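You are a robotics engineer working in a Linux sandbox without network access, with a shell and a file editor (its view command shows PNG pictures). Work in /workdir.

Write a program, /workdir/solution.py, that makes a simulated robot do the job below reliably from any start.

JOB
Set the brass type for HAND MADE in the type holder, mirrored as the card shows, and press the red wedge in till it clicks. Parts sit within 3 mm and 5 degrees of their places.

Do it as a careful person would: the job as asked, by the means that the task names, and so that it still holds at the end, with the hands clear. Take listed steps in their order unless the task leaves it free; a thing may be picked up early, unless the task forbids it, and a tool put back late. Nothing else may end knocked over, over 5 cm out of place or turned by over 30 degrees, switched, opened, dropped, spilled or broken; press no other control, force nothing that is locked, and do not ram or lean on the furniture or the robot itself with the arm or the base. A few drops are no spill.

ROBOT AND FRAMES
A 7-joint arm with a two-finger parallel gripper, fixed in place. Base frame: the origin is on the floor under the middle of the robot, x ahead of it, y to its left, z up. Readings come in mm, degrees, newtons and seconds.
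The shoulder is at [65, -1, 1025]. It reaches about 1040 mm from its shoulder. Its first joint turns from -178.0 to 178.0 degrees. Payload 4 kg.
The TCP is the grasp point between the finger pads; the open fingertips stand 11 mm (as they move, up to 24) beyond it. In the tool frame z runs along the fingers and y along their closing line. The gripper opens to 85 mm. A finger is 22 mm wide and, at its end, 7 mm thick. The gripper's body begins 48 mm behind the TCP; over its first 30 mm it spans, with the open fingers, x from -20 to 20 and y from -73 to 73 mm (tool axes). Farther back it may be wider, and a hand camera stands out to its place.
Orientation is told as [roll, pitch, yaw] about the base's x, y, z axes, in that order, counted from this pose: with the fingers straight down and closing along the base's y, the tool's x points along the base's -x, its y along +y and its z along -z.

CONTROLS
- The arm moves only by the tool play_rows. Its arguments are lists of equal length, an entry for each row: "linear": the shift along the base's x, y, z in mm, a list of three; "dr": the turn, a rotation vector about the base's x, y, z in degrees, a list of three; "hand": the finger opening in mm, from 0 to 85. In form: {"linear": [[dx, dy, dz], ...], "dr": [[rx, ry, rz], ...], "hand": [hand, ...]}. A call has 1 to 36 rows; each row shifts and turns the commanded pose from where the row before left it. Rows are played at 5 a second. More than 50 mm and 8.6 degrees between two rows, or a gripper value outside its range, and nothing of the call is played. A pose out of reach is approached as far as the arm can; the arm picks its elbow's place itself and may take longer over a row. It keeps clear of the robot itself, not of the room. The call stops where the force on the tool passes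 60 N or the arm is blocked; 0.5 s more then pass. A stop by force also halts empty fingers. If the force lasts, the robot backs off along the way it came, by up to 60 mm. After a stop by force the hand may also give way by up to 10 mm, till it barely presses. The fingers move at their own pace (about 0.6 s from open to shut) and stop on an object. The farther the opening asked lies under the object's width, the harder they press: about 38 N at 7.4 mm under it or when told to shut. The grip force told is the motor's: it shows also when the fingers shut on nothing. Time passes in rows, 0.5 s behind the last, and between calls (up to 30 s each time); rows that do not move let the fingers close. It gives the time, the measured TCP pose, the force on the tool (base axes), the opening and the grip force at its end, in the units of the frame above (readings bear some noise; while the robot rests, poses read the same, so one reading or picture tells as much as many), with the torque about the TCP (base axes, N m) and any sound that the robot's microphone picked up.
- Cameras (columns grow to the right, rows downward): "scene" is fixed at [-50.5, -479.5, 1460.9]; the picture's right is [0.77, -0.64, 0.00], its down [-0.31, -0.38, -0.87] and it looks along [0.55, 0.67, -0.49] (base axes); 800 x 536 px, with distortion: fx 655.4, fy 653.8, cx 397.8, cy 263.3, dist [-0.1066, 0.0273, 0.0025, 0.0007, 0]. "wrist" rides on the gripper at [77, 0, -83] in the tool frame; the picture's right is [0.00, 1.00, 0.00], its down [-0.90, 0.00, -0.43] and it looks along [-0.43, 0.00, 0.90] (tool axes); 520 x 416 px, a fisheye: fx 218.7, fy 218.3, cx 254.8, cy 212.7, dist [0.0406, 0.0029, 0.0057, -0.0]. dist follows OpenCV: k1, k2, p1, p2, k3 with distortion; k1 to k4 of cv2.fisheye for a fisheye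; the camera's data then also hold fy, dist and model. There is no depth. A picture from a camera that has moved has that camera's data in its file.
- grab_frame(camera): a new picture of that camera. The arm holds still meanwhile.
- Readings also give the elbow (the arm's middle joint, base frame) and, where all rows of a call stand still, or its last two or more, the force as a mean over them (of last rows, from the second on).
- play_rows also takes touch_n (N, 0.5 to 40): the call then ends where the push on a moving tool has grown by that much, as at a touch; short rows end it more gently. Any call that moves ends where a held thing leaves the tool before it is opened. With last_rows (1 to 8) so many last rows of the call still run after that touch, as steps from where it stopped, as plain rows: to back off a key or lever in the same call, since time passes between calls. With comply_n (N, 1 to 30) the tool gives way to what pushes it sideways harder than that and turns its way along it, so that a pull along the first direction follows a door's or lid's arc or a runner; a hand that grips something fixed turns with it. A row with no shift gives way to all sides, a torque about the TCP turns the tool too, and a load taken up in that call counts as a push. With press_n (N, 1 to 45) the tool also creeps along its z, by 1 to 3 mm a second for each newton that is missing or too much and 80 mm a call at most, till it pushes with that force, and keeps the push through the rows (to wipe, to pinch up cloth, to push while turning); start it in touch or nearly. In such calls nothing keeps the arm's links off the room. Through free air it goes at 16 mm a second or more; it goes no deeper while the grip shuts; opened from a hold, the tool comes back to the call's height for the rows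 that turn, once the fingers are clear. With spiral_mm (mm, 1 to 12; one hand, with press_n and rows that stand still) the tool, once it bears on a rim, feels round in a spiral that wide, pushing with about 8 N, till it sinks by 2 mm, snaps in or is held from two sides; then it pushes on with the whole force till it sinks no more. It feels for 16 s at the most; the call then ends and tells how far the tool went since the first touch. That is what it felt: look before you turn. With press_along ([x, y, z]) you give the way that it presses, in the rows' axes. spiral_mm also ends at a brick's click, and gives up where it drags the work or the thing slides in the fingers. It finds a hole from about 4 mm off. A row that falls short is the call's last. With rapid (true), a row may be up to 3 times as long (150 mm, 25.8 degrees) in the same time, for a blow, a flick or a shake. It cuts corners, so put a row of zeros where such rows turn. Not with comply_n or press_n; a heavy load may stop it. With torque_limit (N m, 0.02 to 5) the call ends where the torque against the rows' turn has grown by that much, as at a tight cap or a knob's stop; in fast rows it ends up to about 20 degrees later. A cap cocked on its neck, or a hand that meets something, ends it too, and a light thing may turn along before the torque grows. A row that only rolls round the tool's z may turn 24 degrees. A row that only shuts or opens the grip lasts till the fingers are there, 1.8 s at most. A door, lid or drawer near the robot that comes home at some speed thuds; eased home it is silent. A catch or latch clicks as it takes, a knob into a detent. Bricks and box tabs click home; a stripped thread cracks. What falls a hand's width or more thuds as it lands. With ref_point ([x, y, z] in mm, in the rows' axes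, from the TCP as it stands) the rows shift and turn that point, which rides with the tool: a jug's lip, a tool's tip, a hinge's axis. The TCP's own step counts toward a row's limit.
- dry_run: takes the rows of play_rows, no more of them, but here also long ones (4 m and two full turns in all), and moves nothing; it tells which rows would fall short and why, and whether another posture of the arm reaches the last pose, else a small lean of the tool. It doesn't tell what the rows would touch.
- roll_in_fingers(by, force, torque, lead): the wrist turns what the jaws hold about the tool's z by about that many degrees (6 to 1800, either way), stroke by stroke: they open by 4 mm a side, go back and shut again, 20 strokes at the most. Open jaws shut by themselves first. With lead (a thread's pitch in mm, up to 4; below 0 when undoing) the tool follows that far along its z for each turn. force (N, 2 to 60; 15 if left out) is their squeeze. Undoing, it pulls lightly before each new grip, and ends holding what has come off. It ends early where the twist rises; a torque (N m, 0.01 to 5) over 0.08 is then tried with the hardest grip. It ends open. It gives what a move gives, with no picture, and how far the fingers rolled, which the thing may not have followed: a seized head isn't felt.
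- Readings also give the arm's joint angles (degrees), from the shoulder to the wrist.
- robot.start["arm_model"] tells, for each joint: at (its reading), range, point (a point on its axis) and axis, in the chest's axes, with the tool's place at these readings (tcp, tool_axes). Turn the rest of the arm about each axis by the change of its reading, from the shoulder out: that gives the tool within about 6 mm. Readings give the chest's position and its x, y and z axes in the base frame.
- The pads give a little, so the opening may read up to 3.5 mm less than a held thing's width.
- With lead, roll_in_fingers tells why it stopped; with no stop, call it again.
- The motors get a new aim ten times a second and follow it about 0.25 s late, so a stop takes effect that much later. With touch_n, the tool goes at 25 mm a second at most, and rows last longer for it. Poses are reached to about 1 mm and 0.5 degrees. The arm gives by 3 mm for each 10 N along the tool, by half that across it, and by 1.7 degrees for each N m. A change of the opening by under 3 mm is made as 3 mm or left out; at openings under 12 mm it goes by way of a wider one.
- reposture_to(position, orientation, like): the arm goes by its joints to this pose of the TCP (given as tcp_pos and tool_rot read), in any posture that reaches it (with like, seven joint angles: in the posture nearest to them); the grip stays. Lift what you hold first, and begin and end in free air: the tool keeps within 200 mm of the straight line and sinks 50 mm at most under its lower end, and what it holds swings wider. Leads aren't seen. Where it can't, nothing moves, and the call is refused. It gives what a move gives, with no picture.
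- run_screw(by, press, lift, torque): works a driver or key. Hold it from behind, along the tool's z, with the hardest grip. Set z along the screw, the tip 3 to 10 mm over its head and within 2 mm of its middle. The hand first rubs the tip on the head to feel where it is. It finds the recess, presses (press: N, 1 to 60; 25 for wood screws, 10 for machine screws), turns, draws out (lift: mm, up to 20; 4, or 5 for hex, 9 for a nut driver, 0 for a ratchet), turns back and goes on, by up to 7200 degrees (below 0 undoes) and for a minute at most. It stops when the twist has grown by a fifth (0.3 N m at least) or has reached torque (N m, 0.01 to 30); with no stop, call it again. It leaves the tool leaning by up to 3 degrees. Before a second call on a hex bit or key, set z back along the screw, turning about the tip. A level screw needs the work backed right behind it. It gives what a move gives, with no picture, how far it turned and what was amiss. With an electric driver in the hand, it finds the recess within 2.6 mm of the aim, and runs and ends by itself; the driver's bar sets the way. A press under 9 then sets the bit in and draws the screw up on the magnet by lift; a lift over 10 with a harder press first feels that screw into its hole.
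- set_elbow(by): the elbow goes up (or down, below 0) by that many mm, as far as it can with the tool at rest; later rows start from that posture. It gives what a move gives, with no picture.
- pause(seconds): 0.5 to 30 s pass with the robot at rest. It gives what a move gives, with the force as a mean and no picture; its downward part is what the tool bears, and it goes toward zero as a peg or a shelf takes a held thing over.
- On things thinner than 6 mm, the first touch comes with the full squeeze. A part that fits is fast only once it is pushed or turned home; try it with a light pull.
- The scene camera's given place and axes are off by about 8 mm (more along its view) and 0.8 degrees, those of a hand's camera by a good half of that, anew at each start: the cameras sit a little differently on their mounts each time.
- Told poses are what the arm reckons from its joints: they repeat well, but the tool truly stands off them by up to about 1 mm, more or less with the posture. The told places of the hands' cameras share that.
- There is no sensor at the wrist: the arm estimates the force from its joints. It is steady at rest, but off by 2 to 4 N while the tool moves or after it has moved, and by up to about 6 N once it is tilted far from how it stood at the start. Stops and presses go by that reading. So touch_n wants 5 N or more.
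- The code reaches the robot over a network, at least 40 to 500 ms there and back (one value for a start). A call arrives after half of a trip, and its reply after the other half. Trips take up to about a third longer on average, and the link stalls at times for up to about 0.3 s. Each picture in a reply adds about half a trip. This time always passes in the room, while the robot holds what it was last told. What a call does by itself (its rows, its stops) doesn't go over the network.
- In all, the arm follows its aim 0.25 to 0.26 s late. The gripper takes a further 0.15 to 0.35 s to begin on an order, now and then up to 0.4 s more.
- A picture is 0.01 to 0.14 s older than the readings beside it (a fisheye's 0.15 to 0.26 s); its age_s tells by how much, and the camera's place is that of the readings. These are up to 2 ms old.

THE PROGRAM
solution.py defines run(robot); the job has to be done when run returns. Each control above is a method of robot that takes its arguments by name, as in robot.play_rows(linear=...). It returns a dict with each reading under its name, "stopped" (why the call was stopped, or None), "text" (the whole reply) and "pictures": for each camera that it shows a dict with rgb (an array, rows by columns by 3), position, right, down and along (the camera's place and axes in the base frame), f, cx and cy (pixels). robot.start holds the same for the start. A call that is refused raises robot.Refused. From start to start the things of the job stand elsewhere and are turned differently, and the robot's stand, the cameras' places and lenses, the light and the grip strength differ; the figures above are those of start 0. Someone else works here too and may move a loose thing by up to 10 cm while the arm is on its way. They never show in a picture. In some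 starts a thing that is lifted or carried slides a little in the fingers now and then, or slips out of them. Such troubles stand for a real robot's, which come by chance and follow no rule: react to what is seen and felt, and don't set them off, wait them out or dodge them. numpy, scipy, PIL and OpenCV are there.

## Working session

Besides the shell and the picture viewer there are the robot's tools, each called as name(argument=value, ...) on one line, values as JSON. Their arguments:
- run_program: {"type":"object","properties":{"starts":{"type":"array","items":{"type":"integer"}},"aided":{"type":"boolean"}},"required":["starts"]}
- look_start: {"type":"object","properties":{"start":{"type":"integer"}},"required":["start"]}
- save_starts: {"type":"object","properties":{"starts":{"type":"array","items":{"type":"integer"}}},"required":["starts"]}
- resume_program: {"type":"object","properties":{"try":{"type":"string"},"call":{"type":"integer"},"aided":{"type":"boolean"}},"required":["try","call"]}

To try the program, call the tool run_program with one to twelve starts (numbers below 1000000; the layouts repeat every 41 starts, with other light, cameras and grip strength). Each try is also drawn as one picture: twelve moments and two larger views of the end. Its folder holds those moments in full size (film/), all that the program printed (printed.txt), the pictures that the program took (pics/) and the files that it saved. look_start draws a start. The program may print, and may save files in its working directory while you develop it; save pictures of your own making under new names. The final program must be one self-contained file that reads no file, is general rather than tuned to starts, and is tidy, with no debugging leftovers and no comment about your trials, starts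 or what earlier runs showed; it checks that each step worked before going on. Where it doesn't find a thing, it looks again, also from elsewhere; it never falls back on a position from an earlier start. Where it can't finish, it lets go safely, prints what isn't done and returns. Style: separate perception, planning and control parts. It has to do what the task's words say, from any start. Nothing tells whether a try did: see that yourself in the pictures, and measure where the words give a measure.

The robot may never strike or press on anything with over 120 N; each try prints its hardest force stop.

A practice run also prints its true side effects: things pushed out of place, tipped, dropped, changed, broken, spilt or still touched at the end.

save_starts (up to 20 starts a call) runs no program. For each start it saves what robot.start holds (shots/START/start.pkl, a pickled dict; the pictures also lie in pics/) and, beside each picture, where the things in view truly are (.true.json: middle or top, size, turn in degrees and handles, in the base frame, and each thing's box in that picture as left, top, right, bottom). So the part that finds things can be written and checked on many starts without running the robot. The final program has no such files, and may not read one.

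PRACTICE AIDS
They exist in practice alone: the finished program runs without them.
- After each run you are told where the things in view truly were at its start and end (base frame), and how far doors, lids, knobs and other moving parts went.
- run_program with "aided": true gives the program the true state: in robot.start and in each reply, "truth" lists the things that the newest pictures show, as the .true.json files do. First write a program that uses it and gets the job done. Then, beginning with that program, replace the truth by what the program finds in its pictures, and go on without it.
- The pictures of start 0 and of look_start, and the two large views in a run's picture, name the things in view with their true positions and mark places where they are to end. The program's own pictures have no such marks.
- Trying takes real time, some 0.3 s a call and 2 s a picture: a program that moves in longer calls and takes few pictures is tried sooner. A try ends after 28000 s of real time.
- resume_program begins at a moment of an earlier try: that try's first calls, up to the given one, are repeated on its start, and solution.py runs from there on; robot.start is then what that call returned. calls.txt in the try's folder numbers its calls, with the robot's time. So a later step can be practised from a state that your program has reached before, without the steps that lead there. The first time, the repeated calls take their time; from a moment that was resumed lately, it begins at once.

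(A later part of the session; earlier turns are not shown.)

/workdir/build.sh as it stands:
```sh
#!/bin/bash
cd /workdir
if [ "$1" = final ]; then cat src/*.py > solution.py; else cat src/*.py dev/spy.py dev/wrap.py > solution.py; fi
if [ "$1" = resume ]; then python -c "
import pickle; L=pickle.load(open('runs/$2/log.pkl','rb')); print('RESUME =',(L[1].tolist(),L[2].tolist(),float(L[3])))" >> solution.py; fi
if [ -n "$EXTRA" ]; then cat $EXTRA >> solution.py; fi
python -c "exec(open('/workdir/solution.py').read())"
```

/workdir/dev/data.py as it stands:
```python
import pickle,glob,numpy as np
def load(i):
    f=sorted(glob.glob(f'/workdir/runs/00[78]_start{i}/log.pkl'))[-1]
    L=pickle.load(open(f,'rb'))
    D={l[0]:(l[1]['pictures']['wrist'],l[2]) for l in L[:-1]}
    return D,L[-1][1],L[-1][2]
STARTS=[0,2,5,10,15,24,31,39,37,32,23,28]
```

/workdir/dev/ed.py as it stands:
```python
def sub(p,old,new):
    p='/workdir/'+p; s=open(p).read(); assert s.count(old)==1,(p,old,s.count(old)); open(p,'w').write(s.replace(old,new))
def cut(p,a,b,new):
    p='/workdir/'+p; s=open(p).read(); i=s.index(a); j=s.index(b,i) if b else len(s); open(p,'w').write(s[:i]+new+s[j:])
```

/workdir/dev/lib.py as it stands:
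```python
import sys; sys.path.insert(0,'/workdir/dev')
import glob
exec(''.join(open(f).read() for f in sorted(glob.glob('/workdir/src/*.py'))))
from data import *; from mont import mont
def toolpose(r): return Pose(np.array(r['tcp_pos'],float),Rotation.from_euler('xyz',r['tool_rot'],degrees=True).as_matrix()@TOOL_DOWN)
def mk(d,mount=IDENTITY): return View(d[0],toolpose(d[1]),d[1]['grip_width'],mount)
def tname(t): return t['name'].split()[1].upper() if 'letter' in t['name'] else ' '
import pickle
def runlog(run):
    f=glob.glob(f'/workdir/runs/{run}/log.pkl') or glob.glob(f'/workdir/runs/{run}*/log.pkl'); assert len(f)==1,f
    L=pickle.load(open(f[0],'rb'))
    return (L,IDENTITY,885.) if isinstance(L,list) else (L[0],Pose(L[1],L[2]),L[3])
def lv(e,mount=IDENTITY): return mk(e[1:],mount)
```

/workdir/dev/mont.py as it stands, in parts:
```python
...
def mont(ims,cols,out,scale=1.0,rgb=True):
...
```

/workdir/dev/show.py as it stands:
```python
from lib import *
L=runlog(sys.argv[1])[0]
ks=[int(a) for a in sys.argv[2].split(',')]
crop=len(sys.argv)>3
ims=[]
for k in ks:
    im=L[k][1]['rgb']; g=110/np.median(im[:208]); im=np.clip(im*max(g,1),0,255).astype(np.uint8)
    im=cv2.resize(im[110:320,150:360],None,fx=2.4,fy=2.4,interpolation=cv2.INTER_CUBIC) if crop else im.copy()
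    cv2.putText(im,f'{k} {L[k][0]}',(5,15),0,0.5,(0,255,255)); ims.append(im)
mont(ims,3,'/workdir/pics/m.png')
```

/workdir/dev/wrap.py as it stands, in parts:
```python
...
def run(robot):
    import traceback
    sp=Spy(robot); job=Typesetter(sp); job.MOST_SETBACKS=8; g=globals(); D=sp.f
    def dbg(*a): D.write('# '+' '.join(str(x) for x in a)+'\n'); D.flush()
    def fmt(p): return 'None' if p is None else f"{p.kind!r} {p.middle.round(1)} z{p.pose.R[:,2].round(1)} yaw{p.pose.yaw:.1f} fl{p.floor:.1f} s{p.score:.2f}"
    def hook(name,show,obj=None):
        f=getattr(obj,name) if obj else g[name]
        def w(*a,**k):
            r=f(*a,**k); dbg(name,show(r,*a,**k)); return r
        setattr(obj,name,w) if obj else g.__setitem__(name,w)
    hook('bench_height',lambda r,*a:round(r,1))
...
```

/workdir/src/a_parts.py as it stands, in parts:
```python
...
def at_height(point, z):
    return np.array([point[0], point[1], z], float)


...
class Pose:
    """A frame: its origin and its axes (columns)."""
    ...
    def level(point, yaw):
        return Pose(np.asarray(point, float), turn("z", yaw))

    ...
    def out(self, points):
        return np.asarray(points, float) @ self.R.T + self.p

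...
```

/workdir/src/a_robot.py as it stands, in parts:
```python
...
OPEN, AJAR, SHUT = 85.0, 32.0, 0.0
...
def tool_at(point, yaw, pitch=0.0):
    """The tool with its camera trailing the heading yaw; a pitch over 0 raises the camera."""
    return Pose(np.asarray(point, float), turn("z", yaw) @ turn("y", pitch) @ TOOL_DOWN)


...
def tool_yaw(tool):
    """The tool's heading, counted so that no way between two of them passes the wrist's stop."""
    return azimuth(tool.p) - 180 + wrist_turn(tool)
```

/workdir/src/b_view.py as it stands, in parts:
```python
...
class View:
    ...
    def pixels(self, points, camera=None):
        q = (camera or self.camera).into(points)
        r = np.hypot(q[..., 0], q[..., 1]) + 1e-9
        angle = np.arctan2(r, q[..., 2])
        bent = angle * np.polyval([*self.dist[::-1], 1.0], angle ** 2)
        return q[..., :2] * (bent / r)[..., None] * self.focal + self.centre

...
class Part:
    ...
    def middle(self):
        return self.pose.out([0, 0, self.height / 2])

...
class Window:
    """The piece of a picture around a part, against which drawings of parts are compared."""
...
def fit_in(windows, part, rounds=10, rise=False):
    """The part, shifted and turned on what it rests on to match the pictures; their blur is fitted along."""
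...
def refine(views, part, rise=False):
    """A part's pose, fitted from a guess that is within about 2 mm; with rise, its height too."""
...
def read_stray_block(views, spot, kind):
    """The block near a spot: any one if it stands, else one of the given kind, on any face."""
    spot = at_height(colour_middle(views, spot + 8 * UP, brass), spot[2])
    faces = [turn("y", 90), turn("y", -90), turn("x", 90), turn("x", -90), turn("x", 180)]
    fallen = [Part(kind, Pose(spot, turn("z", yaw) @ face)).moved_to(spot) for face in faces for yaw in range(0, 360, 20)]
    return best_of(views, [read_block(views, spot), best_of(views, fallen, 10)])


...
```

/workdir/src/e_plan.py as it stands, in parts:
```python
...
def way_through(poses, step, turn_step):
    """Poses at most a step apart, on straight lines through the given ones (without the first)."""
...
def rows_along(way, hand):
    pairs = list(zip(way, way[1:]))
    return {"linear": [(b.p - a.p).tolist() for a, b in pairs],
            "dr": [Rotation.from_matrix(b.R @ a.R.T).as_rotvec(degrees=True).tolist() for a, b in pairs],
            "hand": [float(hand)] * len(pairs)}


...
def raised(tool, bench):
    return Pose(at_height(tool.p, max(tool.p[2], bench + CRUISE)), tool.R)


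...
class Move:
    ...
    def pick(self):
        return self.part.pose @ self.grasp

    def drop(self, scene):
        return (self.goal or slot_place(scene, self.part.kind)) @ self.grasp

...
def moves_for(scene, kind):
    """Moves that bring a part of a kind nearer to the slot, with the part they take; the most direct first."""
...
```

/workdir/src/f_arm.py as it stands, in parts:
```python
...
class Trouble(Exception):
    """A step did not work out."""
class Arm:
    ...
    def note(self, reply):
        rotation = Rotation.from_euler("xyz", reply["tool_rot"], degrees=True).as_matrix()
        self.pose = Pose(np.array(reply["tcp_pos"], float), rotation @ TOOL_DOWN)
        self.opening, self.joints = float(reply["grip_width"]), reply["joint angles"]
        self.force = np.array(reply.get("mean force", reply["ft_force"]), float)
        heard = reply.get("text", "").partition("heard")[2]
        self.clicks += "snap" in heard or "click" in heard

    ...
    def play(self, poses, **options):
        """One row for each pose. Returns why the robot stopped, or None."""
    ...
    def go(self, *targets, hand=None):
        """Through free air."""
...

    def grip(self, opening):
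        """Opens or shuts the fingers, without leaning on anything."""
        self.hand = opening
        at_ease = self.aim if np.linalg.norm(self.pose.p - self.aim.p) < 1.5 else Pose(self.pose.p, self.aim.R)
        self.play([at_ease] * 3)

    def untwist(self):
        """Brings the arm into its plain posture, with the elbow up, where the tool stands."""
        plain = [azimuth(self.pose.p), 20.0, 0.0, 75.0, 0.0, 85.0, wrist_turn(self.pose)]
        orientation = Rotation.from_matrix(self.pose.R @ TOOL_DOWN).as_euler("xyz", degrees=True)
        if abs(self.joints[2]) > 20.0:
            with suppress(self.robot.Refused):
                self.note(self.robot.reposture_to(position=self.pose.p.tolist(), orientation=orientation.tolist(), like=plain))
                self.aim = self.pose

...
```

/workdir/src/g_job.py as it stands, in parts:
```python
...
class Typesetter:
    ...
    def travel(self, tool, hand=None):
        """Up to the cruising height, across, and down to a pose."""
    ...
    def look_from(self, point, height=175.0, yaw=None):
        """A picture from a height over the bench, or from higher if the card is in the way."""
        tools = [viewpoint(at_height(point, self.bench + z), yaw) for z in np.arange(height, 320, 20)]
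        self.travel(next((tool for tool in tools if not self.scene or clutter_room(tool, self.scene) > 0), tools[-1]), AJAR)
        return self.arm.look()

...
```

```bash
cd /workdir && grep dry_run runs/022_start85/trace.txt | tail -8 | cut -c1-420; grep -h dry_run runs/02[12]_*/trace.txt | grep -vc 'every row is in reach'; python dev/show.py 022_start86 56,59,60 c
```

```text
122 dry_run <genexpr><advance n7 d[-64.9  72.4 -34.9] r[ 0.  0. -0.] h32 {} | every row is in reach
136 dry_run <genexpr><advance n7 d[-67.5  74.7 -34.7] r[ 0.  0. -0.] h32 {} | every row is in reach
150 dry_run <genexpr><advance n11 d[-66.7  74.1 -34.3] r[   0.    0. -180.] h32 {} | every row is in reach
164 dry_run <genexpr><advance n9 d[ 36.5 -40.7 -34.8] r[0. 0. 0.] h32 {} | every row is in reach
178 dry_run <genexpr><advance n7 d[  87.  -193.5  -64.7] r[ -4.  -9. 121.] h32 {} | every row is in reach
193 dry_run <genexpr><advance n6 d[ 60.6  97.5 -63.9] r[ 15. -13.  70.] h32 {} | every row is in reach
208 dry_run <genexpr><advance n12 d[ 69.9  75.7 -64.4] r[  35.   37. -111.] h32 {} | every row is in reach
223 dry_run <genexpr><advance n9 d[ 29.2 237.  -34.5] r[ -0.   0. -78.] h32 {} | every row is in reach
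3
```

View /workdir/pics/m.png

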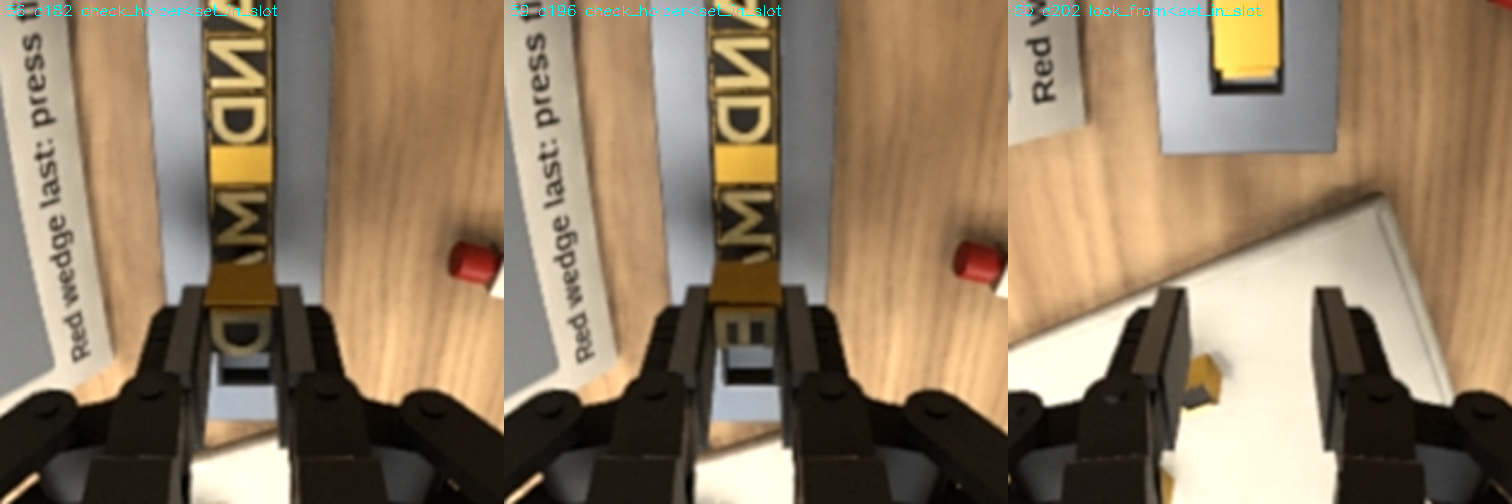

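```bash
cd /workdir && PYTHONPATH=dev python - <<'E'
from ed import *
cut('src/f_arm.py','    def grip(','    def untwist','''    def grip(self, opening):
        """Stops leaning on anything, then opens or shuts the fingers."""
        if np.linalg.norm(self.pose.p - self.aim.p) > 1.5:
            self.play([Pose(self.pose.p, self.aim.R)])
        self.hand = opening
        self.play([self.aim] * 3)

''')
E
cat > dev/inject.py <<'E'


_pick=Typesetter.pick
_rng=[None]; _count=[0]
def _pick2(self,move,name):
    move=_pick(self,move,name)
    if _rng[0] is None: _rng[0]=np.random.default_rng(int(abs(self.arm.mount.p[0])*1e4))
    r=_rng[0]
    if _count[0]<4 and r.random()<0.45:
        _count[0]+=1
        arm=self.arm; goal=raised(move.drop(self.scene),self.bench)
        way=[arm.aim]+way_through([arm.aim,raised(arm.aim,self.bench),goal],26.,8.)[:34]; way+=[way[-1]]*2
        rows=rows_along(way,SHUT); n=len(rows['hand']); k=int(r.integers(1,n-1)) if r.random()<0.5 else max(n-int(r.integers(2,7)),1)
        rows['hand']=[0.0]*k+[32.0]*(n-k)
        arm.note(arm.robot.play_rows(**rows)); arm.aim=arm.pose; arm.hand=AJAR
        raise Trouble(f'INJECTED drop of {name} at {k}/{n}')
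    return move
Typesetter.pick=_pick2
E
sed -i 's/job.MOST_SETBACKS=8/job.MOST_SETBACKS=10/' dev/wrap.py; EXTRA=dev/inject.py ./build.sh
```

```text
(no output)
```

run_program(starts=[18,19,20,21], aided=true)

```text
start 18: the program ran to its end; ended at 1040 s after 583 calls; force stops 0; side effects: none; picture: runs/023_start18/film.png
truly, at the start (base frame, mm): type holder middle [440.0, 248.0, 903.0], turned -29.0 degrees; letter h type block middle [199.0, 499.0, 902.0], turned -36.0 degrees; letter a type block middle [80.0, 524.0, 902.0], turned 145.0 degrees; letter n type block middle [193.0, 576.0, 902.0], turned -43.0 degrees; letter d type block middle [206.0, 421.0, 902.0], turned -37.0 degrees; blank type block middle [116.0, 567.0, 900.0], turned -34.0 degrees; letter m type block middle [277.0, 508.0, 902.0], turned -42.0 degrees; letter a type block middle [158.0, 533.0, 902.0], turned -35.0 degrees; letter d type block middle [151.0, 611.0, 902.0], turned 138.0 degrees; letter e type block middle [164.0, 456.0, 902.0], turned 49.0 degrees; locking wedge middle [272.0, 353.0, 893.0], turned -22.0 degrees; letter t type block middle [122.0, 490.0, 902.0], turned -42.0 degrees; type tray middle [178.0, 516.0, 889.0], turned -39.0 degrees; letter l type block middle [241.0, 465.0, 902.0], turned 143.0 degrees; letter k type block middle [235.0, 542.0, 902.0], turned -35.0 degrees
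truly, at the end (base frame, mm): type holder middle [440.0, 248.0, 903.0], turned -29.0 degrees; letter h type block middle [453.0, 241.0, 923.0], turned -29.0 degrees; letter a type block middle [439.0, 249.0, 923.0], turned -29.0 degrees; letter n type block middle [425.0, 256.0, 923.0], turned -29.0 degrees; letter d type block middle [412.0, 264.0, 923.0], turned -29.0 degrees; blank type block middle [401.0, 270.0, 921.0], turned -29.0 degrees; letter m type block middle [388.0, 277.0, 923.0], turned -29.0 degrees; letter a type block middle [374.0, 286.0, 923.0], turned -29.0 degrees; letter d type block middle [360.0, 293.0, 923.0], turned -29.0 degrees; letter e type block middle [348.0, 300.0, 923.0], turned -29.0 degrees; locking wedge middle [334.0, 308.0, 927.0], turned -29.0 degrees; setting card middle [528.0, 358.0, 945.0], turned -45.0 degrees; letter l type block middle [241.0, 465.0, 902.0], turned 143.0 degrees; letter t type block middle [122.0, 490.0, 902.0], turned -42.0 degrees; letter k type block middle [235.0, 542.0, 902.0], turned -35.0 degrees; type tray middle [178.0, 516.0, 889.0], turned -39.0 degrees
truly, parts that move: gauge lift key slides from 0 (shut) to 16 (open) mm: -0 at the start, -0 to -0 on the way, -0 at the end; burnisher switch turns from 0 (shut) to 50 (open) degrees: -0 at the start, -0 to -0 on the way, -0 at the end; gauge foot slides from 0 (shut) to 16 (open) mm: -0 at the start, -0 to -0 on the way, -0 at the end; burnishing wheel turns from 0 (shut) to 360 (open) degrees: 0 at the start, 0 to 0 on the way, 0 at the end; hot stamping press ram slides from 0 (shut) to 65 (open) mm: -0 at the start, -0 to -0 on the way, -0 at the end
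[c68] Setback: INJECTED drop of letter A at 2/6.
[c103] Setback: INJECTED drop of letter A at 25/27.
[c159] Setback: the letter A doesn't go into the slot.
[c202] Setback: the letter A wasn't gripped as planned.
[c259] Setback: the letter A doesn't go into the slot.
[c303] Setback: INJECTED drop of letter A at 9/18.
[c388] Setback: INJECTED drop of letter N at 17/21.
[c582] The type is set and the wedge has clicked in.

start 19: the program ran to its end; ended at 779 s after 422 calls; force stops 0; side effects: none; picture: runs/023_start19/film.png
truly, at the start (base frame, mm): type holder middle [488.0, 296.0, 903.0], turned -46.0 degrees; letter h type block middle [240.0, 508.0, 902.0], turned -39.0 degrees; letter a type block middle [122.0, 539.0, 902.0], turned 142.0 degrees; letter n type block middle [237.0, 586.0, 902.0], turned -46.0 degrees; letter d type block middle [242.0, 430.0, 902.0], turned -40.0 degrees; blank type block middle [160.0, 580.0, 900.0], turned -37.0 degrees; letter m type block middle [317.0, 513.0, 902.0], turned -45.0 degrees; letter a type block middle [200.0, 544.0, 902.0], turned -38.0 degrees; letter d type block middle [197.0, 622.0, 902.0], turned 135.0 degrees; letter e type block middle [202.0, 466.0, 902.0], turned 46.0 degrees; locking wedge middle [405.0, 237.0, 893.0], turned -104.0 degrees; letter l type block middle [280.0, 472.0, 902.0], turned 140.0 degrees; setting card middle [563.0, 394.0, 945.0], turned -45.0 degrees; letter t type block middle [162.0, 503.0, 902.0], turned -45.0 degrees
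truly, at the end (base frame, mm): type holder middle [488.0, 296.0, 903.0], turned -46.0 degrees; letter h type block middle [499.0, 286.0, 923.0], turned -46.0 degrees; letter a type block middle [488.0, 297.0, 923.0], turned -46.0 degrees; letter n type block middle [477.0, 308.0, 923.0], turned -46.0 degrees; letter d type block middle [466.0, 319.0, 923.0], turned -46.0 degrees; blank type block middle [458.0, 328.0, 921.0], turned -46.0 degrees; letter m type block middle [447.0, 338.0, 923.0], turned -46.0 degrees; letter a type block middle [436.0, 351.0, 923.0], turned -46.0 degrees; letter d type block middle [425.0, 362.0, 923.0], turned -46.0 degrees; letter e type block middle [415.0, 372.0, 923.0], turned -46.0 degrees; locking wedge middle [404.0, 384.0, 927.0], turned -46.0 degrees; letter l type block middle [280.0, 472.0, 902.0], turned 140.0 degrees; setting card middle [563.0, 394.0, 945.0], turned -45.0 degrees; letter t type block middle [162.0, 503.0, 902.0], turned -45.0 degrees; type tray middle [220.0, 526.0, 889.0], turned -42.0 degrees; letter k type block middle [277.0, 549.0, 902.0], turned -38.0 degrees
truly, parts that move: gauge lift key slides from 0 (shut) to 16 (open) mm: -0 at the start, -0 to -0 on the way, -0 at the end; burnisher switch turns from 0 (shut) to 50 (open) degrees: -0 at the start, -0 to -0 on the way, -0 at the end; gauge foot slides from 0 (shut) to 16 (open) mm: -0 at the start, -0 to -0 on the way, -0 at the end; burnishing wheel turns from 0 (shut) to 360 (open) degrees: 0 at the start, 0 to 0 on the way, 0 at the end
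[c67] Setback: INJECTED drop of letter A at 1/6.
[c102] Setback: INJECTED drop of letter A at 21/29.
[c200] Setback: INJECTED drop of letter M at 4/14.
[c285] Setback: INJECTED drop of letter E at 12/17.
[c421] The type is set and the wedge has clicked in.

start 20: the program ran to its end; ended at 1086 s after 593 calls; force stops 0; side effects: none; picture: runs/023_start20/film.png
truly, at the start (base frame, mm): type holder middle [435.0, 239.0, 903.0], turned -47.0 degrees; letter h type block middle [214.0, 463.0, 902.0], turned -51.0 degrees; letter a type block middle [105.0, 518.0, 902.0], turned 130.0 degrees; letter n type block middle [228.0, 539.0, 902.0], turned -58.0 degrees; letter d type block middle [200.0, 386.0, 902.0], turned -52.0 degrees; blank type block middle [151.0, 551.0, 900.0], turned -49.0 degrees; letter m type block middle [291.0, 451.0, 902.0], turned -57.0 degrees; letter a type block middle [182.0, 507.0, 902.0], turned -50.0 degrees; letter d type block middle [196.0, 583.0, 902.0], turned 123.0 degrees; letter e type block middle [168.0, 430.0, 902.0], turned 34.0 degrees; locking wedge middle [327.0, 170.0, 893.0], turned 83.0 degrees; setting card middle [528.0, 288.0, 945.0], turned -45.0 degrees; letter l type block middle [245.0, 419.0, 902.0], turned 128.0 degrees
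truly, at the end (base frame, mm): type holder middle [435.0, 239.0, 903.0], turned -47.0 degrees; letter h type block middle [445.0, 229.0, 923.0], turned -47.0 degrees; letter a type block middle [434.0, 240.0, 923.0], turned -47.0 degrees; letter n type block middle [423.0, 251.0, 923.0], turned 133.0 degrees; letter d type block middle [413.0, 262.0, 923.0], turned -47.0 degrees; blank type block middle [404.0, 272.0, 921.0], turned 133.0 degrees; letter m type block middle [394.0, 282.0, 923.0], turned -47.0 degrees; letter a type block middle [383.0, 295.0, 923.0], turned -47.0 degrees; letter d type block middle [372.0, 306.0, 923.0], turned -47.0 degrees; letter e type block middle [362.0, 316.0, 923.0], turned -47.0 degrees; locking wedge middle [351.0, 328.0, 927.0], turned -47.0 degrees; letter l type block middle [245.0, 419.0, 902.0], turned 128.0 degrees; setting card middle [528.0, 288.0, 945.0], turned -45.0 degrees; letter k type block middle [259.0, 495.0, 902.0], turned -50.0 degrees; type tray middle [198.0, 485.0, 889.0], turned -54.0 degrees; letter t type block middle [137.0, 474.0, 902.0], turned -57.0 degrees
truly, parts that move: gauge lift key slides from 0 (shut) to 16 (open) mm: -0 at the start, -0 to -0 on the way, -0 at the end; hot stamping press ram slides from 0 (shut) to 65 (open) mm: -0 at the start, -0 to -0 on the way, -0 at the end; burnisher switch turns from 0 (shut) to 50 (open) degrees: -0 at the start, -0 to -0 on the way, -0 at the end; burnishing wheel turns from 0 (shut) to 360 (open) degrees: 0 at the start, 0 to 0 on the way, 0 at the end; gauge foot slides from 0 (shut) to 16 (open) mm: -0 at the start, -0 to -0 on the way, -0 at the end; hot stamping press lever turns from 0 (shut) to 90 (open) degrees: -0 at the start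, -0 to -0 on the way, -0 at the end
[c83] Setback: INJECTED drop of letter N at 15/19.
[c155] Setback: INJECTED drop of letter D at 7/15.
[c193] Setback: the letter D isn't where it was.
[c230] Setback: the letter D isn't where it was.
[c267] Setback: the letter D isn't where it was.
[c305] Setback: the letter D isn't where it was.
[c361] Setback: INJECTED drop of letter D at 5/28.
[c403] Setback: INJECTED drop of letter D at 23/25.
[c592] The type is set and the wedge has clicked in.

start 21: the program ran to its end; ended at 1047 s after 576 calls; force stops 0; side effects: none; picture: runs/023_start21/film.png
truly, at the start (base frame, mm): type holder middle [392.0, 350.0, 903.0], turned -48.0 degrees; letter h type block middle [158.0, 566.0, 902.0], turned -23.0 degrees; letter a type block middle [36.0, 563.0, 902.0], turned 158.0 degrees; letter n type block middle [133.0, 640.0, 902.0], turned -30.0 degrees; letter d type block middle [182.0, 493.0, 902.0], turned -24.0 degrees; blank type block middle [60.0, 613.0, 900.0], turned -21.0 degrees; letter m type block middle [231.0, 594.0, 902.0], turned -29.0 degrees; letter a type block middle [109.0, 590.0, 902.0], turned -22.0 degrees; letter d type block middle [84.0, 664.0, 902.0], turned 151.0 degrees; letter e type block middle [133.0, 516.0, 902.0], turned 62.0 degrees; locking wedge middle [275.0, 345.0, 893.0], turned -107.0 degrees; setting card middle [487.0, 406.0, 945.0], turned -44.0 degrees; letter l type block middle [206.0, 543.0, 902.0], turned 156.0 degrees; letter t type block middle [85.0, 539.0, 902.0], turned -29.0 degrees; type tray middle [133.0, 578.0, 889.0], turned -26.0 degrees; letter k type block middle [182.0, 617.0, 902.0], turned -22.0 degrees
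truly, at the end (base frame, mm): type holder middle [392.0, 350.0, 903.0], turned -48.0 degrees; letter h type block middle [401.0, 340.0, 923.0], turned -48.0 degrees; letter a type block middle [391.0, 351.0, 923.0], turned -48.0 degrees; letter n type block middle [381.0, 363.0, 923.0], turned 132.0 degrees; letter d type block middle [370.0, 374.0, 923.0], turned -48.0 degrees; blank type block middle [362.0, 384.0, 921.0], turned -48.0 degrees; letter m type block middle [352.0, 395.0, 923.0], turned -49.0 degrees; letter a type block middle [341.0, 407.0, 923.0], turned -49.0 degrees; letter d type block middle [331.0, 419.0, 923.0], turned -49.0 degrees; letter e type block middle [321.0, 430.0, 923.0], turned -48.0 degrees; locking wedge middle [311.0, 441.0, 927.0], turned -48.0 degrees; letter t type block middle [85.0, 539.0, 902.0], turned -29.0 degrees; setting card middle [487.0, 406.0, 945.0], turned -44.0 degrees; type tray middle [133.0, 578.0, 889.0], turned -26.0 degrees; letter l type block middle [55.0, 561.0, 902.0], turned -157.0 degrees; letter k type block middle [182.0, 617.0, 902.0], turned -22.0 degrees
truly, parts that move: burnisher switch turns from 0 (shut) to 50 (open) degrees: -0 at the start, -0 to -0 on the way, -0 at the end; burnishing wheel turns from 0 (shut) to 360 (open) degrees: 0 at the start, 0 to 0 on the way, 0 at the end; gauge lift key slides from 0 (shut) to 16 (open) mm: -0 at the start, -0 to -0 on the way, -0 at the end; gauge foot slides from 0 (shut) to 16 (open) mm: -0 at the start, -0 to -0 on the way, -0 at the end; top drawer slides from 0 (shut) to 475 (open) mm: 0 at the start, 0 to 0 on the way, 0 at the end; hot stamping press ram slides from 0 (shut) to 65 (open) mm: -0 at the start, -0 to -0 on the way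, -0 at the end
[c81] Setback: INJECTED drop of letter N at 7/20.
[c145] Setback: no letter N was found.
[c202] Setback: INJECTED drop of letter N at 25/31.
[c244] Setback: INJECTED drop of letter N at 21/24.
[c286] Setback: INJECTED drop of letter N at 29/31.
[c472] Setback: the arm stopped in row 5: the held thing left the tool; the commanded pose is now the measured one.
[c508] Setback: the arm stopped in row 21: the held thing left the tool; the commanded pose is now the measured one.
[c575] The type is set and the wedge has clicked in.
```

```bash
cd /workdir && cat > dev/tr.py <<'E'
import sys,re,glob
f=glob.glob(f'/workdir/runs/{sys.argv[1]}*/trace.txt')[0]; a,b=int(sys.argv[2]),int(sys.argv[3]); n=0; pic=None
for l in open(f):
    if l[0]!='#':
        n=int(l.split()[0])
        if ' picture ' in l: pic=l.split()[2]
    elif a<=n<=b and not re.match('# (fit_holder \(|part_in_slot \(.*array|feel -?[01]\.)',l):
        l=re.sub(r'array|np.float64|[\"\']|\(|\)','',l[2:].strip()); l=re.sub(r' +',' ',l)
        if l.startswith('take_stock'): l=l.split(',')[0]+' '+' '.join(x.strip()[:1] or '_' if 'z[0. 0. 1.]' in x and float(x.split(' s')[-1])>.8 else '{'+x+'}' for x in l.split(',',1)[1].split(';'))
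        print(f'c{n} p{pic}',l[:230])
E
python dev/tr.py 023_start21 78 205 2>/dev/null; echo; python dev/tr.py 023_start18 100 262 2>/dev/null; echo;  python dev/tr.py 023_start20 153 235 2>/dev/null
```

```text
c81 p26 PRINT Setback: INJECTED drop of letter N at 7/20.
c99 p34 part_in_slot N, None
c109 p39 inspect [220., 538., 900.], N, N [224.7 535.1 897.9] z[ 0.9 -0.4 0. ] yaw-24.7 fl890.4 s0.89
c115 p42 inspect [272., 337., 895.], wedge, wedge [275.9 344.6 893.4] z[-0.3 -1. 0. ] yaw71.8 fl885.4 s0.90
c115 p42 take_stock 2 [ D A T A E K D M { N [224.7 535.1 897.9] z[ 0.9 -0.4 0. ] yaw-24.7 fl890.4 s0.89} { wedge [275.9 344.6 893.4] z[-0.3 -1. 0. ] yaw71.8 fl885.4 s0.90}
c121 p43 pick N [226.1 534.2 897.9] z[ 0.9 -0.4 0. ] yaw-23.3 fl890.4 s0.91, d, [ 1.4, -1. , 0. ], [ 64., 564., 898.], pitch, -10, w, 17.7
c123 p43 feel 10.3
c130 p46 inspect [ 53., 560., 898.], N, N [ 57.2 560.9 897.9] z[-0.9 -0.4 0. ] yaw-156.9 fl890.4 s0.92
c136 p47 pick N [ 56.7 561.1 897.9] z[-0.9 -0.4 0. ] yaw-156.3 fl890.4 s0.96, d, [-0.5, 0.2, 0. ], [ 53., 560., 890.], pitch, 50, w, 16.8
c138 p47 feel 8.8
c145 p50 inspect [ 53., 560., 902.], N, L [ 55.6 561.6 901.9] z[0. 0. 1.] yaw-157.1 fl890.4 s0.94
c145 p50 PRINT Setback: no letter N was found.
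c164 p58 part_in_slot N, None
c174 p63 inspect [219., 575., 900.], N, N [216.2 573.5 901.9] z[-0. -0. -1.] yaw-87.9 fl890.4 s0.89
c180 p66 inspect [273., 335., 895.], wedge, wedge [275.9 344.7 893.4] z[-0.3 -1. 0. ] yaw71.9 fl885.4 s0.89
c180 p66 take_stock 2 D L T A E K [ D M { N [216.2 573.5 901.9] z[-0. -0. -1.] yaw-87.9 fl890.4 s0.89} { wedge [275.9 344.7 893.4] z[-0.3 -1. 0. ] yaw71.9 fl885.4 s0.89}
c186 p67 pick N [215.8 573.1 901.9] z[-0. -0. -1.] yaw-89.1 fl890.4 s0.88, d, [-0.4, -0.4, 0. ], [173., 572., 913.], pitch, 20, w, 16.8
c188 p67 feel 8.9
c195 p70 inspect [173., 572., 902.], N, N [173.7 572.9 901.9] z[-0. -0. -1.] yaw-56.3 fl890.4 s0.91
c202 p71 PRINT Setback: INJECTED drop of letter N at 25/31.

c103 p37 PRINT Setback: INJECTED drop of letter A at 25/27.
c121 p45 part_in_slot A, None
c131 p50 inspect [425., 255., 929.], A, [424.2 253.1 921.2] z[0. 0. 1.] yaw66.0 fl911.2 s0.72
c137 p53 inspect [645., 221., 895.], A, T [656. 228.4 896.7] z[0. 0. 1.] yaw54.5 fl885.2 s0.64
c143 p56 inspect [279., 352., 895.], wedge, wedge [272.3 352.9 893.2] z[ 0.9 -0.4 0. ] yaw157.6 fl885.2 s0.93
c143 p56 take_stock 1 [ D N A T E M K D L { [424.2 253.1 921.2] z[0. 0. 1.] yaw66.0 fl911.2 s0.72} { T [656. 228.4 896.7] z[0. 0. 1.] yaw54.5 fl885.2 s0.64} { wedge [272.3 352.9 893.2] z[ 0.9 -0.4 0. ] yaw157.6 fl885.2 s0.93}
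c149 p57 pick A [157.4 533.1 901.7] z[0. 0. 1.] yaw-35.6 fl890.2 s0.94, d, [-0.4, 0.3, 0. ], slot, pitch, 0, w, 16.8
c153 p58 feel 24.7
c155 p58 feel 24.3
c157 p58 feel 24.5
c159 p58 feel 24.3
c159 p58 PRINT Setback: the letter A doesnt go into the slot.
c161 p58 feel 8.4
c180 p66 part_in_slot A, None
c190 p71 inspect [426., 256., 929.], A, A [425.5 254.9 919.2] z[0.5 0.9 0. ] yaw-118.1 fl911.2 s0.67
c196 p74 inspect [279., 351., 895.], wedge, wedge [272.5 352.8 893.2] z[ 0.9 -0.4 0. ] yaw157.7 fl885.2 s0.93
c196 p74 take_stock 1 [ D N A T E M K D L { A [425.5 254.9 919.2] z[0.5 0.9 0. ] yaw-118.1 fl911.2 s0.67} { wedge [272.5 352.8 893.2] z[ 0.9 -0.4 0. ] yaw157.7 fl885.2 s0.93}
c202 p75 PRINT Setback: the letter A wasnt gripped as planned.
c221 p83 part_in_slot A, None
c231 p88 inspect [425., 257., 929.], A, [423.1 253.4 921.2] z[0. 0. 1.] yaw65.1 fl911.2 s0.71
c237 p91 inspect [643., 235., 895.], A, None
c243 p94 inspect [282., 350., 895.], wedge, wedge [272.4 352.8 893.2] z[ 0.9 -0.4 0. ] yaw157.7 fl885.2 s0.93
c243 p94 take_stock 1 [ D N A T E M K D L { [423.1 253.4 921.2] z[0. 0. 1.] yaw65.1 fl911.2 s0.71} { wedge [272.4 352.8 893.2] z[ 0.9 -0.4 0. ] yaw157.7 fl885.2 s0.93}
c249 p95 pick A [156.7 533.5 901.7] z[0. 0. 1.] yaw-36.4 fl890.2 s0.92, d, [-0.1, 0. , 0. ], slot, pitch, 0, w, 16.8
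c253 p96 feel 22.5
c255 p96 feel 22.5
c257 p96 feel 22.7
c259 p96 feel 22.5
c259 p96 PRINT Setback: the letter A doesnt go into the slot.
c261 p96 feel 6.1

c155 p50 PRINT Setback: INJECTED drop of letter D at 7/15.
c174 p58 part_in_slot D, None
c184 p63 inspect [266., 321., 896.], D, D [270. 316.5 894.4] z[ 1. -0.3 0. ] yaw-106.1 fl885.9 s0.82
c190 p66 inspect [327., 173., 896.], wedge, wedge [327.7 169.4 893.9] z[0.1 1. 0. ] yaw-94.9 fl885.9 s0.83
c190 p66 take_stock 3 [ A T K E M L D { D [270. 316.5 894.4] z[ 1. -0.3 0. ] yaw-106.1 fl885.9 s0.82} { wedge [327.7 169.4 893.9] z[0.1 1. 0. ] yaw-94.9 fl885.9 s0.83}
c193 p67 PRINT Setback: the letter D isnt where it was.
c211 p75 part_in_slot D, None
c221 p80 inspect [268., 318., 896.], D, D [269.9 316.5 894.4] z[ 1. -0.3 0. ] yaw-105.9 fl885.9 s0.83
c227 p83 inspect [329., 174., 896.], wedge, wedge [327.4 169.5 893.9] z[0.1 1. 0. ] yaw-95.3 fl885.9 s0.84
c227 p83 take_stock 3 [ A T E K M L D { D [269.9 316.5 894.4] z[ 1. -0.3 0. ] yaw-105.9 fl885.9 s0.83} { wedge [327.4 169.5 893.9] z[0.1 1. 0. ] yaw-95.3 fl885.9 s0.84}
c230 p84 PRINT Setback: the letter D isnt where it was.
```

```bash
cd /workdir && cat > dev/crop.py <<'E'
# usage: crop.py run:pic:x,y,z ...   crops around a room point
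from lib import *
ims=[]; cache={}
for a in sys.argv[1:]:
    run,pics,p=a.split(':'); p=np.array(p.split(','),float)
    if run not in cache: cache[run]=runlog(run)
    L,m,b=cache[run]
    for k in map(int,pics.split(',')):
        v=lv(L[k],m); uv=v.pixels(p); im=np.clip(v.rgb*max(110/v.level,1),0,255).astype(np.uint8)
        im=cv2.resize(cv2.getRectSubPix(im,(90,90),tuple(map(float,uv))),None,fx=3,fy=3,interpolation=cv2.INTER_CUBIC)
        cv2.putText(im,f'{run[-2:]}:{k}',(5,15),0,0.5,(0,255,255)); ims.append(im)
mont(ims,5,'/workdir/pics/m.png')
E
python dev/crop.py 023_start21:35,37,38,39,43:222,545,900 023_start18:45,48,49,50,75:425,255,925 023_start20:61,62,63,67,84:270,316,894; python dev/tr.py 023_start20 300 362 2>/dev/null
```

```text
c302 p117 inspect [328., 178., 896.], wedge, wedge [327.6 169.7 893.9] z[0.1 1. 0. ] yaw-95.8 fl885.9 s0.84
c302 p117 take_stock 3 [ A T E K M L D { D [269.9 316.4 894.4] z[ 1. -0.3 0. ] yaw-105.8 fl885.9 s0.82} { wedge [327.6 169.7 893.9] z[0.1 1. 0. ] yaw-95.8 fl885.9 s0.84}
c305 p118 PRINT Setback: the letter D isnt where it was.
c323 p126 part_in_slot D, None
c333 p131 inspect [268., 319., 896.], D, D [269.8 316.1 894.4] z[ 1. -0.3 0. ] yaw73.4 fl885.9 s0.82
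c339 p134 inspect [328., 174., 896.], wedge, wedge [327.6 169.7 893.9] z[0.1 1. 0. ] yaw-95.1 fl885.9 s0.84
c339 p134 take_stock 3 [ A T E K M L D { D [269.8 316.1 894.4] z[ 1. -0.3 0. ] yaw73.4 fl885.9 s0.82} { wedge [327.6 169.7 893.9] z[0.1 1. 0. ] yaw-95.1 fl885.9 s0.84}
c345 p135 pick D [270. 315.7 894.4] z[ 1. -0.3 0. ] yaw73.3 fl885.9 s0.97, d, [ 0.2, -0.4, 0. ], [217., 397., 899.], pitch, -20, w, 14.8
c347 p135 feel 9.3
c354 p138 inspect [222., 386., 899.], D, D [221. 389.3 899.4] z[-0.4 0.9 0. ] yaw-158.0 fl890.9 s0.91
c361 p139 PRINT Setback: INJECTED drop of letter D at 5/28.
```

View /workdir/pics/m.png

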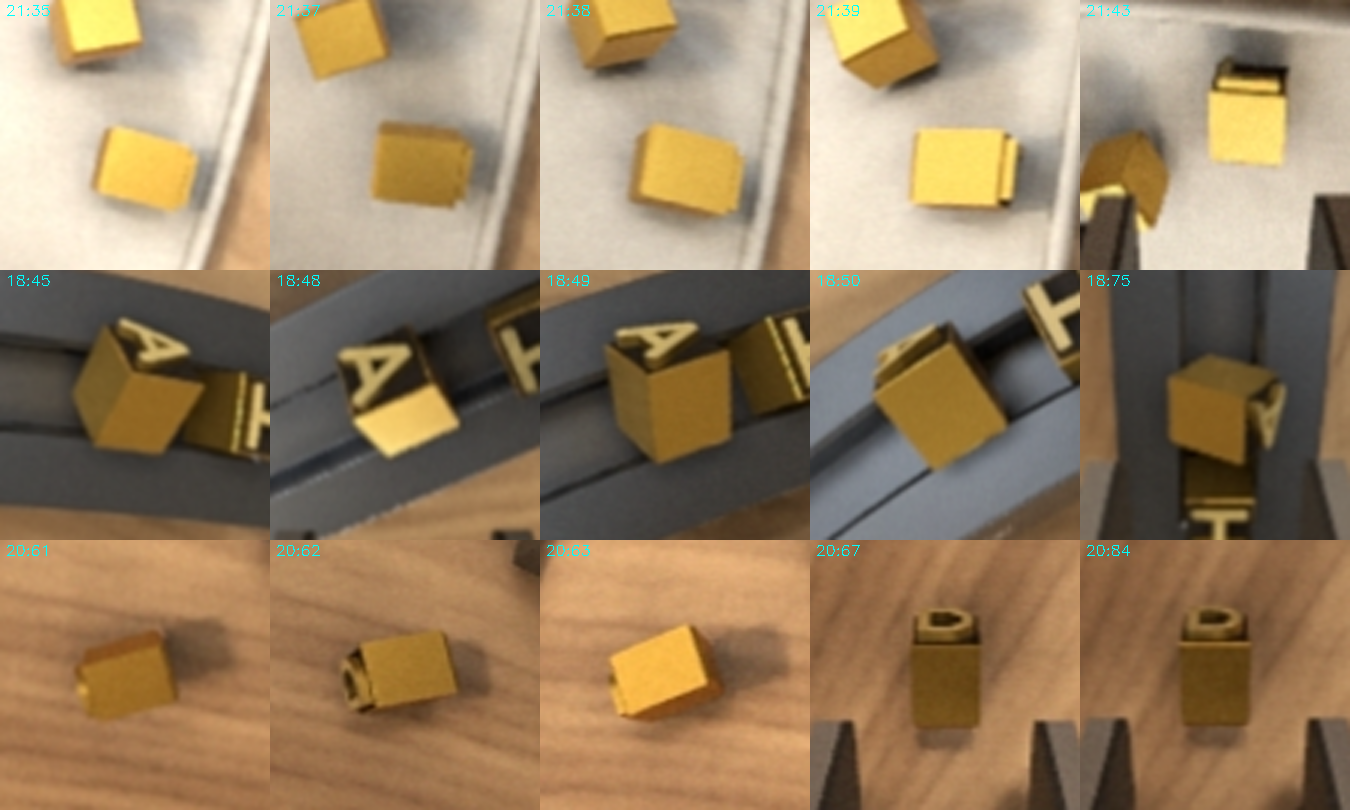

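```bash
cd /workdir && cat > dev/t11.py <<'E'
from lib import *
L,m,b=runlog('023_start20'); vs=[lv(L[k],m) for k in (61,62,63)]
p=read_stray_block(vs,np.array([266,321,b]),'D'); p=refine(vs,p); print(p.middle,p.pose.R.round(2),p.score)
v=lv(L[67],m)
for f in (0,180):
    q=replace(p,pose=p.pose@Pose.level(np.zeros(3),f))
    for it in range(3):
        w=Window(v,q.corners,3); q=fit_in([w],q); print(f,q.middle.round(1),q.pose.R[:,2].round(2),round(q.score,2),w.dullness)
    print('3 views',refine(vs,replace(p,pose=p.pose@Pose.level(np.zeros(3),f))).score)
E
python dev/t11.py; grep -A8 '^191 ' runs/023_start20/trace.txt | cut -c1-200;  grep -A8 '^200 ' runs/023_start18/trace.txt | sed 's/joint angles: [^]]*]//; s/moment: [^]]*];//' | cut -c1-270 | head -5; grep -A4 '^26[12] ' runs/023_start18/trace.txt | head -0; python dev/tr.py 023_start18 262 330 2>/dev/null
```

```text
[269.95311611 316.51597157 894.36059762] [[-0.28  0.    0.96]
 [-0.96 -0.   -0.28]
 [ 0.   -1.    0.  ]] 0.8149787001448678
0 [270.1 316.4 894.4] [ 0.95 -0.31  0.  ] 0.44 0.0
0 [270.1 316.4 894.4] [ 0.95 -0.31  0.  ] 0.43 0.0
0 [270.1 316.4 894.4] [ 0.95 -0.3   0.  ] 0.43 0.0
3 views 0.8149787001448678
180 [270.  316.4 894.4] [ 0.95 -0.32  0.  ] 0.44 0.0
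180 [270.1 316.3 894.4] [ 0.95 -0.31  0.  ] 0.42 1.4901161193847656e-08
180 [270.  316.3 894.4] [ 0.95 -0.32  0.  ] 0.42 0.0
3 views 0.8130091605834413
191 dry_run <genexpr><advance n8 d[-55.8 302.1 -61.1] r[ -0.  -0. 104.] h32 {} | every row is in reach
192 play_rows go<travel<pick<_pick2 n20 d[  5.  240.4 -26.1] r[ -0.   0. 131.] h32 {} | clock: 364.5; tcp_pos: [270.0, 316.1, 952.2]; tool_rot: [0.1, 0.1, -16.0]; ft_force: [1.0, 0.2, 0.7]; moment: [-
193 picture 67 look<pick<_pick2<w<advance
# PRINT Setback: the letter D isn't where it was.
194 play_rows grip<let_go n3 d[0. 0. 0.] r[0. 0. 0.] h32 {} | clock: 366.4; tcp_pos: [270.0, 316.0, 952.3]; tool_rot: [0.1, 0.1, -16.1]; ft_force: [1.0, 0.2, 0.8]; mean force: [1.05, 0.19, 0.69]; mome
195 play_rows go<travel<rise<survey n7 d[ 85.2  -4.4 160.8] r[ 0.  0. -0.] h32 {} | clock: 368.6; tcp_pos: [355.6, 311.5, 1113.1]; tool_rot: [0.1, 0.1, -16.2]; ft_force: [0.6, 0.2, -0.1]; mean force: 
196 play_rows go<travel<survey n12 d[-258.5  221.     9.1] r[ 1.  8. 19.] h85 {} | clock: 372.6; tcp_pos: [97.2, 533.4, 1122.2]; tool_rot: [0.0, 8.3, 3.2]; ft_force: [1.1, 0.7, -0.2]; mean force: [0.8
197 picture 68 look<survey
198 play_rows go<travel<survey n8 d[ 1.883e+02 -4.900e+01 -1.000e-01] r[  0.  -0. -21.] h85 {} | clock: 375.5; tcp_pos: [286.6, 484.1, 1121.9]; tool_rot: [0.1, 8.3, -18.2]; ft_force: [1.5, 1.2, 0.2]; 
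200 play_rows go<pick<_pick2<w n3 d[  2.2  -2.  -11.9] r[ -0.  -0. -11.] h32 {} | clock: 357.4; tcp_pos: [427.6, 253.2, 974.7]; tool_rot: [-0.1, 0.0, -39.3]; ft_force: [0.4, -0.8, 0.5];  grip_width: 32.0; grip_force: 0.2; 
201 play_rows feel<w<pick<_pick2 n8 d[  0.   -0.2 -28.1] r[0. 0. 0.] h32 {'touch_n': 9.0} | clock: 359.7; tcp_pos: [428.2, 253.6, 947.2]; tool_rot: [0.0, 0.0, -39.2]; ft_force: [0.0, 0.3, 0.3];  grip_width: 32.5; grip_force: 0.9; 
# feel 0.7
202 play_rows grip<pick<_pick2<w n3 d[0. 0. 0.] r[0. 0. 0.] h0 {} | clock: 361.4; tcp_pos: [430.8, 258.8, 960.6]; tool_rot: [1.5, 0.0, -39.1]; ft_force: [1.8, 5.4, 19.4]; mean force: [1.5, 3.8, 13.05];  grip_width: 0.0; grip_force: 31.2; 
# PRINT Setback: the letter A wasn't gripped as planned.
c280 p104 part_in_slot A, None
c290 p109 inspect [425., 257., 929.], A, A [424.5 255.3 919.2] z[0.5 0.9 0. ] yaw-118.6 fl911.2 s0.66
c296 p112 inspect [280., 350., 895.], wedge, wedge [272.5 352.7 893.2] z[ 0.9 -0.4 0. ] yaw157.8 fl885.2 s0.93
c296 p112 take_stock 1 [ D N A T E M K D L { A [424.5 255.3 919.2] z[0.5 0.9 0. ] yaw-118.6 fl911.2 s0.66} { wedge [272.5 352.7 893.2] z[ 0.9 -0.4 0. ] yaw157.8 fl885.2 s0.93}
c303 p113 PRINT Setback: INJECTED drop of letter A at 9/18.
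c321 p121 part_in_slot A, None
```

```bash
cd /workdir && cat > dev/exp1.py <<'E'


def _adv(self,kind):
    # experiment: what counts as a side effect for the spare letters
    for k,where in (('L',None),('T',(-45,))):
        part,move=next(moves_for(self.scene,k)); move=self.pick(move,k)
        spot=self.scene.tray.out([150,-20,0]) if where else part.middle
        tool=tool_at(at_height(spot,self.bench+75),tool_yaw(self.arm.aim),55)
        self.travel(raised(tool,self.bench)); self.arm.go(tool); self.arm.grip(AJAR)
    self.look_from(self.scene.tray.p,250)
    raise KeyboardInterrupt
Typesetter.advance=_adv
_run=run
def run(robot):
    try: _run(robot)
    except KeyboardInterrupt: pass
E
EXTRA=dev/exp1.py ./build.sh
```

```text
(no output)
```

run_program(starts=[17], aided=true)

```text
start 17: the program crashed; ended at 171 s after 94 calls; force stops 0; side effects: none; picture: runs/024_start17/film.png
truly, at the start (base frame, mm): type holder middle [461.0, 248.0, 903.0], turned -54.0 degrees; letter h type block middle [246.0, 447.0, 902.0], turned -30.0 degrees; letter a type block middle [125.0, 460.0, 902.0], turned 151.0 degrees; letter n type block middle [231.0, 524.0, 902.0], turned -37.0 degrees; letter d type block middle [261.0, 371.0, 902.0], turned -31.0 degrees; blank type block middle [156.0, 506.0, 900.0], turned -28.0 degrees; letter m type block middle [322.0, 465.0, 902.0], turned -36.0 degrees; letter a type block middle [201.0, 477.0, 902.0], turned -29.0 degrees; letter d type block middle [186.0, 553.0, 902.0], turned 144.0 degrees; letter e type block middle [215.0, 400.0, 902.0], turned 55.0 degrees; locking wedge middle [373.0, 158.0, 893.0], turned -35.0 degrees; letter l type block middle [291.0, 418.0, 902.0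], turned 149.0 degrees; setting card middle [563.0, 323.0, 945.0], turned -45.0 degrees; letter k type block middle [277.0, 494.0, 902.0], turned -29.0 degrees; type tray middle [223.0, 462.0, 889.0], turned -33.0 degrees; letter t type block middle [170.0, 430.0, 902.0], turned -36.0 degrees
truly, at the end (base frame, mm): type holder middle [461.0, 248.0, 903.0], turned -54.0 degrees; letter h type block middle [246.0, 447.0, 902.0], turned -30.0 degrees; letter a type block middle [125.0, 460.0, 902.0], turned 151.0 degrees; letter n type block middle [231.0, 524.0, 902.0], turned -37.0 degrees; letter d type block middle [261.0, 371.0, 902.0], turned -31.0 degrees; blank type block middle [156.0, 506.0, 900.0], turned -28.0 degrees; letter m type block middle [322.0, 465.0, 902.0], turned -36.0 degrees; letter a type block middle [201.0, 477.0, 902.0], turned -29.0 degrees; letter d type block middle [186.0, 553.0, 902.0], turned 144.0 degrees; letter e type block middle [185.0, 439.0, 902.0], turned 54.0 degrees; locking wedge middle [373.0, 158.0, 893.0], turned -35.0 degrees; setting card middle [563.0, 323.0, 945.0], turned -45.0 degrees; letter l type block middle [278.0, 424.0, 896.0], turned 91.0 degrees; type tray middle [223.0, 462.0, 889.0], turned -33.0 degrees; letter t type block middle [157.0, 468.0, 902.0], turned -37.0 degrees; letter k type block middle [277.0, 494.0, 902.0], turned -29.0 degrees
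truly, parts that move: gauge lift key slides from 0 (shut) to 16 (open) mm: -0 at the start, -0 to -0 on the way, -0 at the end; burnisher switch turns from 0 (shut) to 50 (open) degrees: -0 at the start, -0 to -0 on the way, -0 at the end; gauge foot slides from 0 (shut) to 16 (open) mm: -0 at the start, -0 to -0 on the way, -0 at the end
[c59] Setback: a pose was out of reach.
Traceback (most recent call last):
  File "solution.py", line 1757, in run
    try: _run(robot)
         ~~~~^^^^^^^
  File "solution.py", line 1740, in run
    job.run()
    ~~~~~~~^^
  File "solution.py", line 1333, in run
    self.advance(TEXT[len(self.scene.row)])
    ~~~~~~~~~~~~^^^^^^^^^^^^^^^^^^^^^^^^^^^
  File "solution.py", line 1748, in _adv
    part,move=next(moves_for(self.scene,k)); move=self.pick(move,k)
              ~~~~^^^^^^^^^^^^^^^^^^^^^^^^^
StopIteration
```

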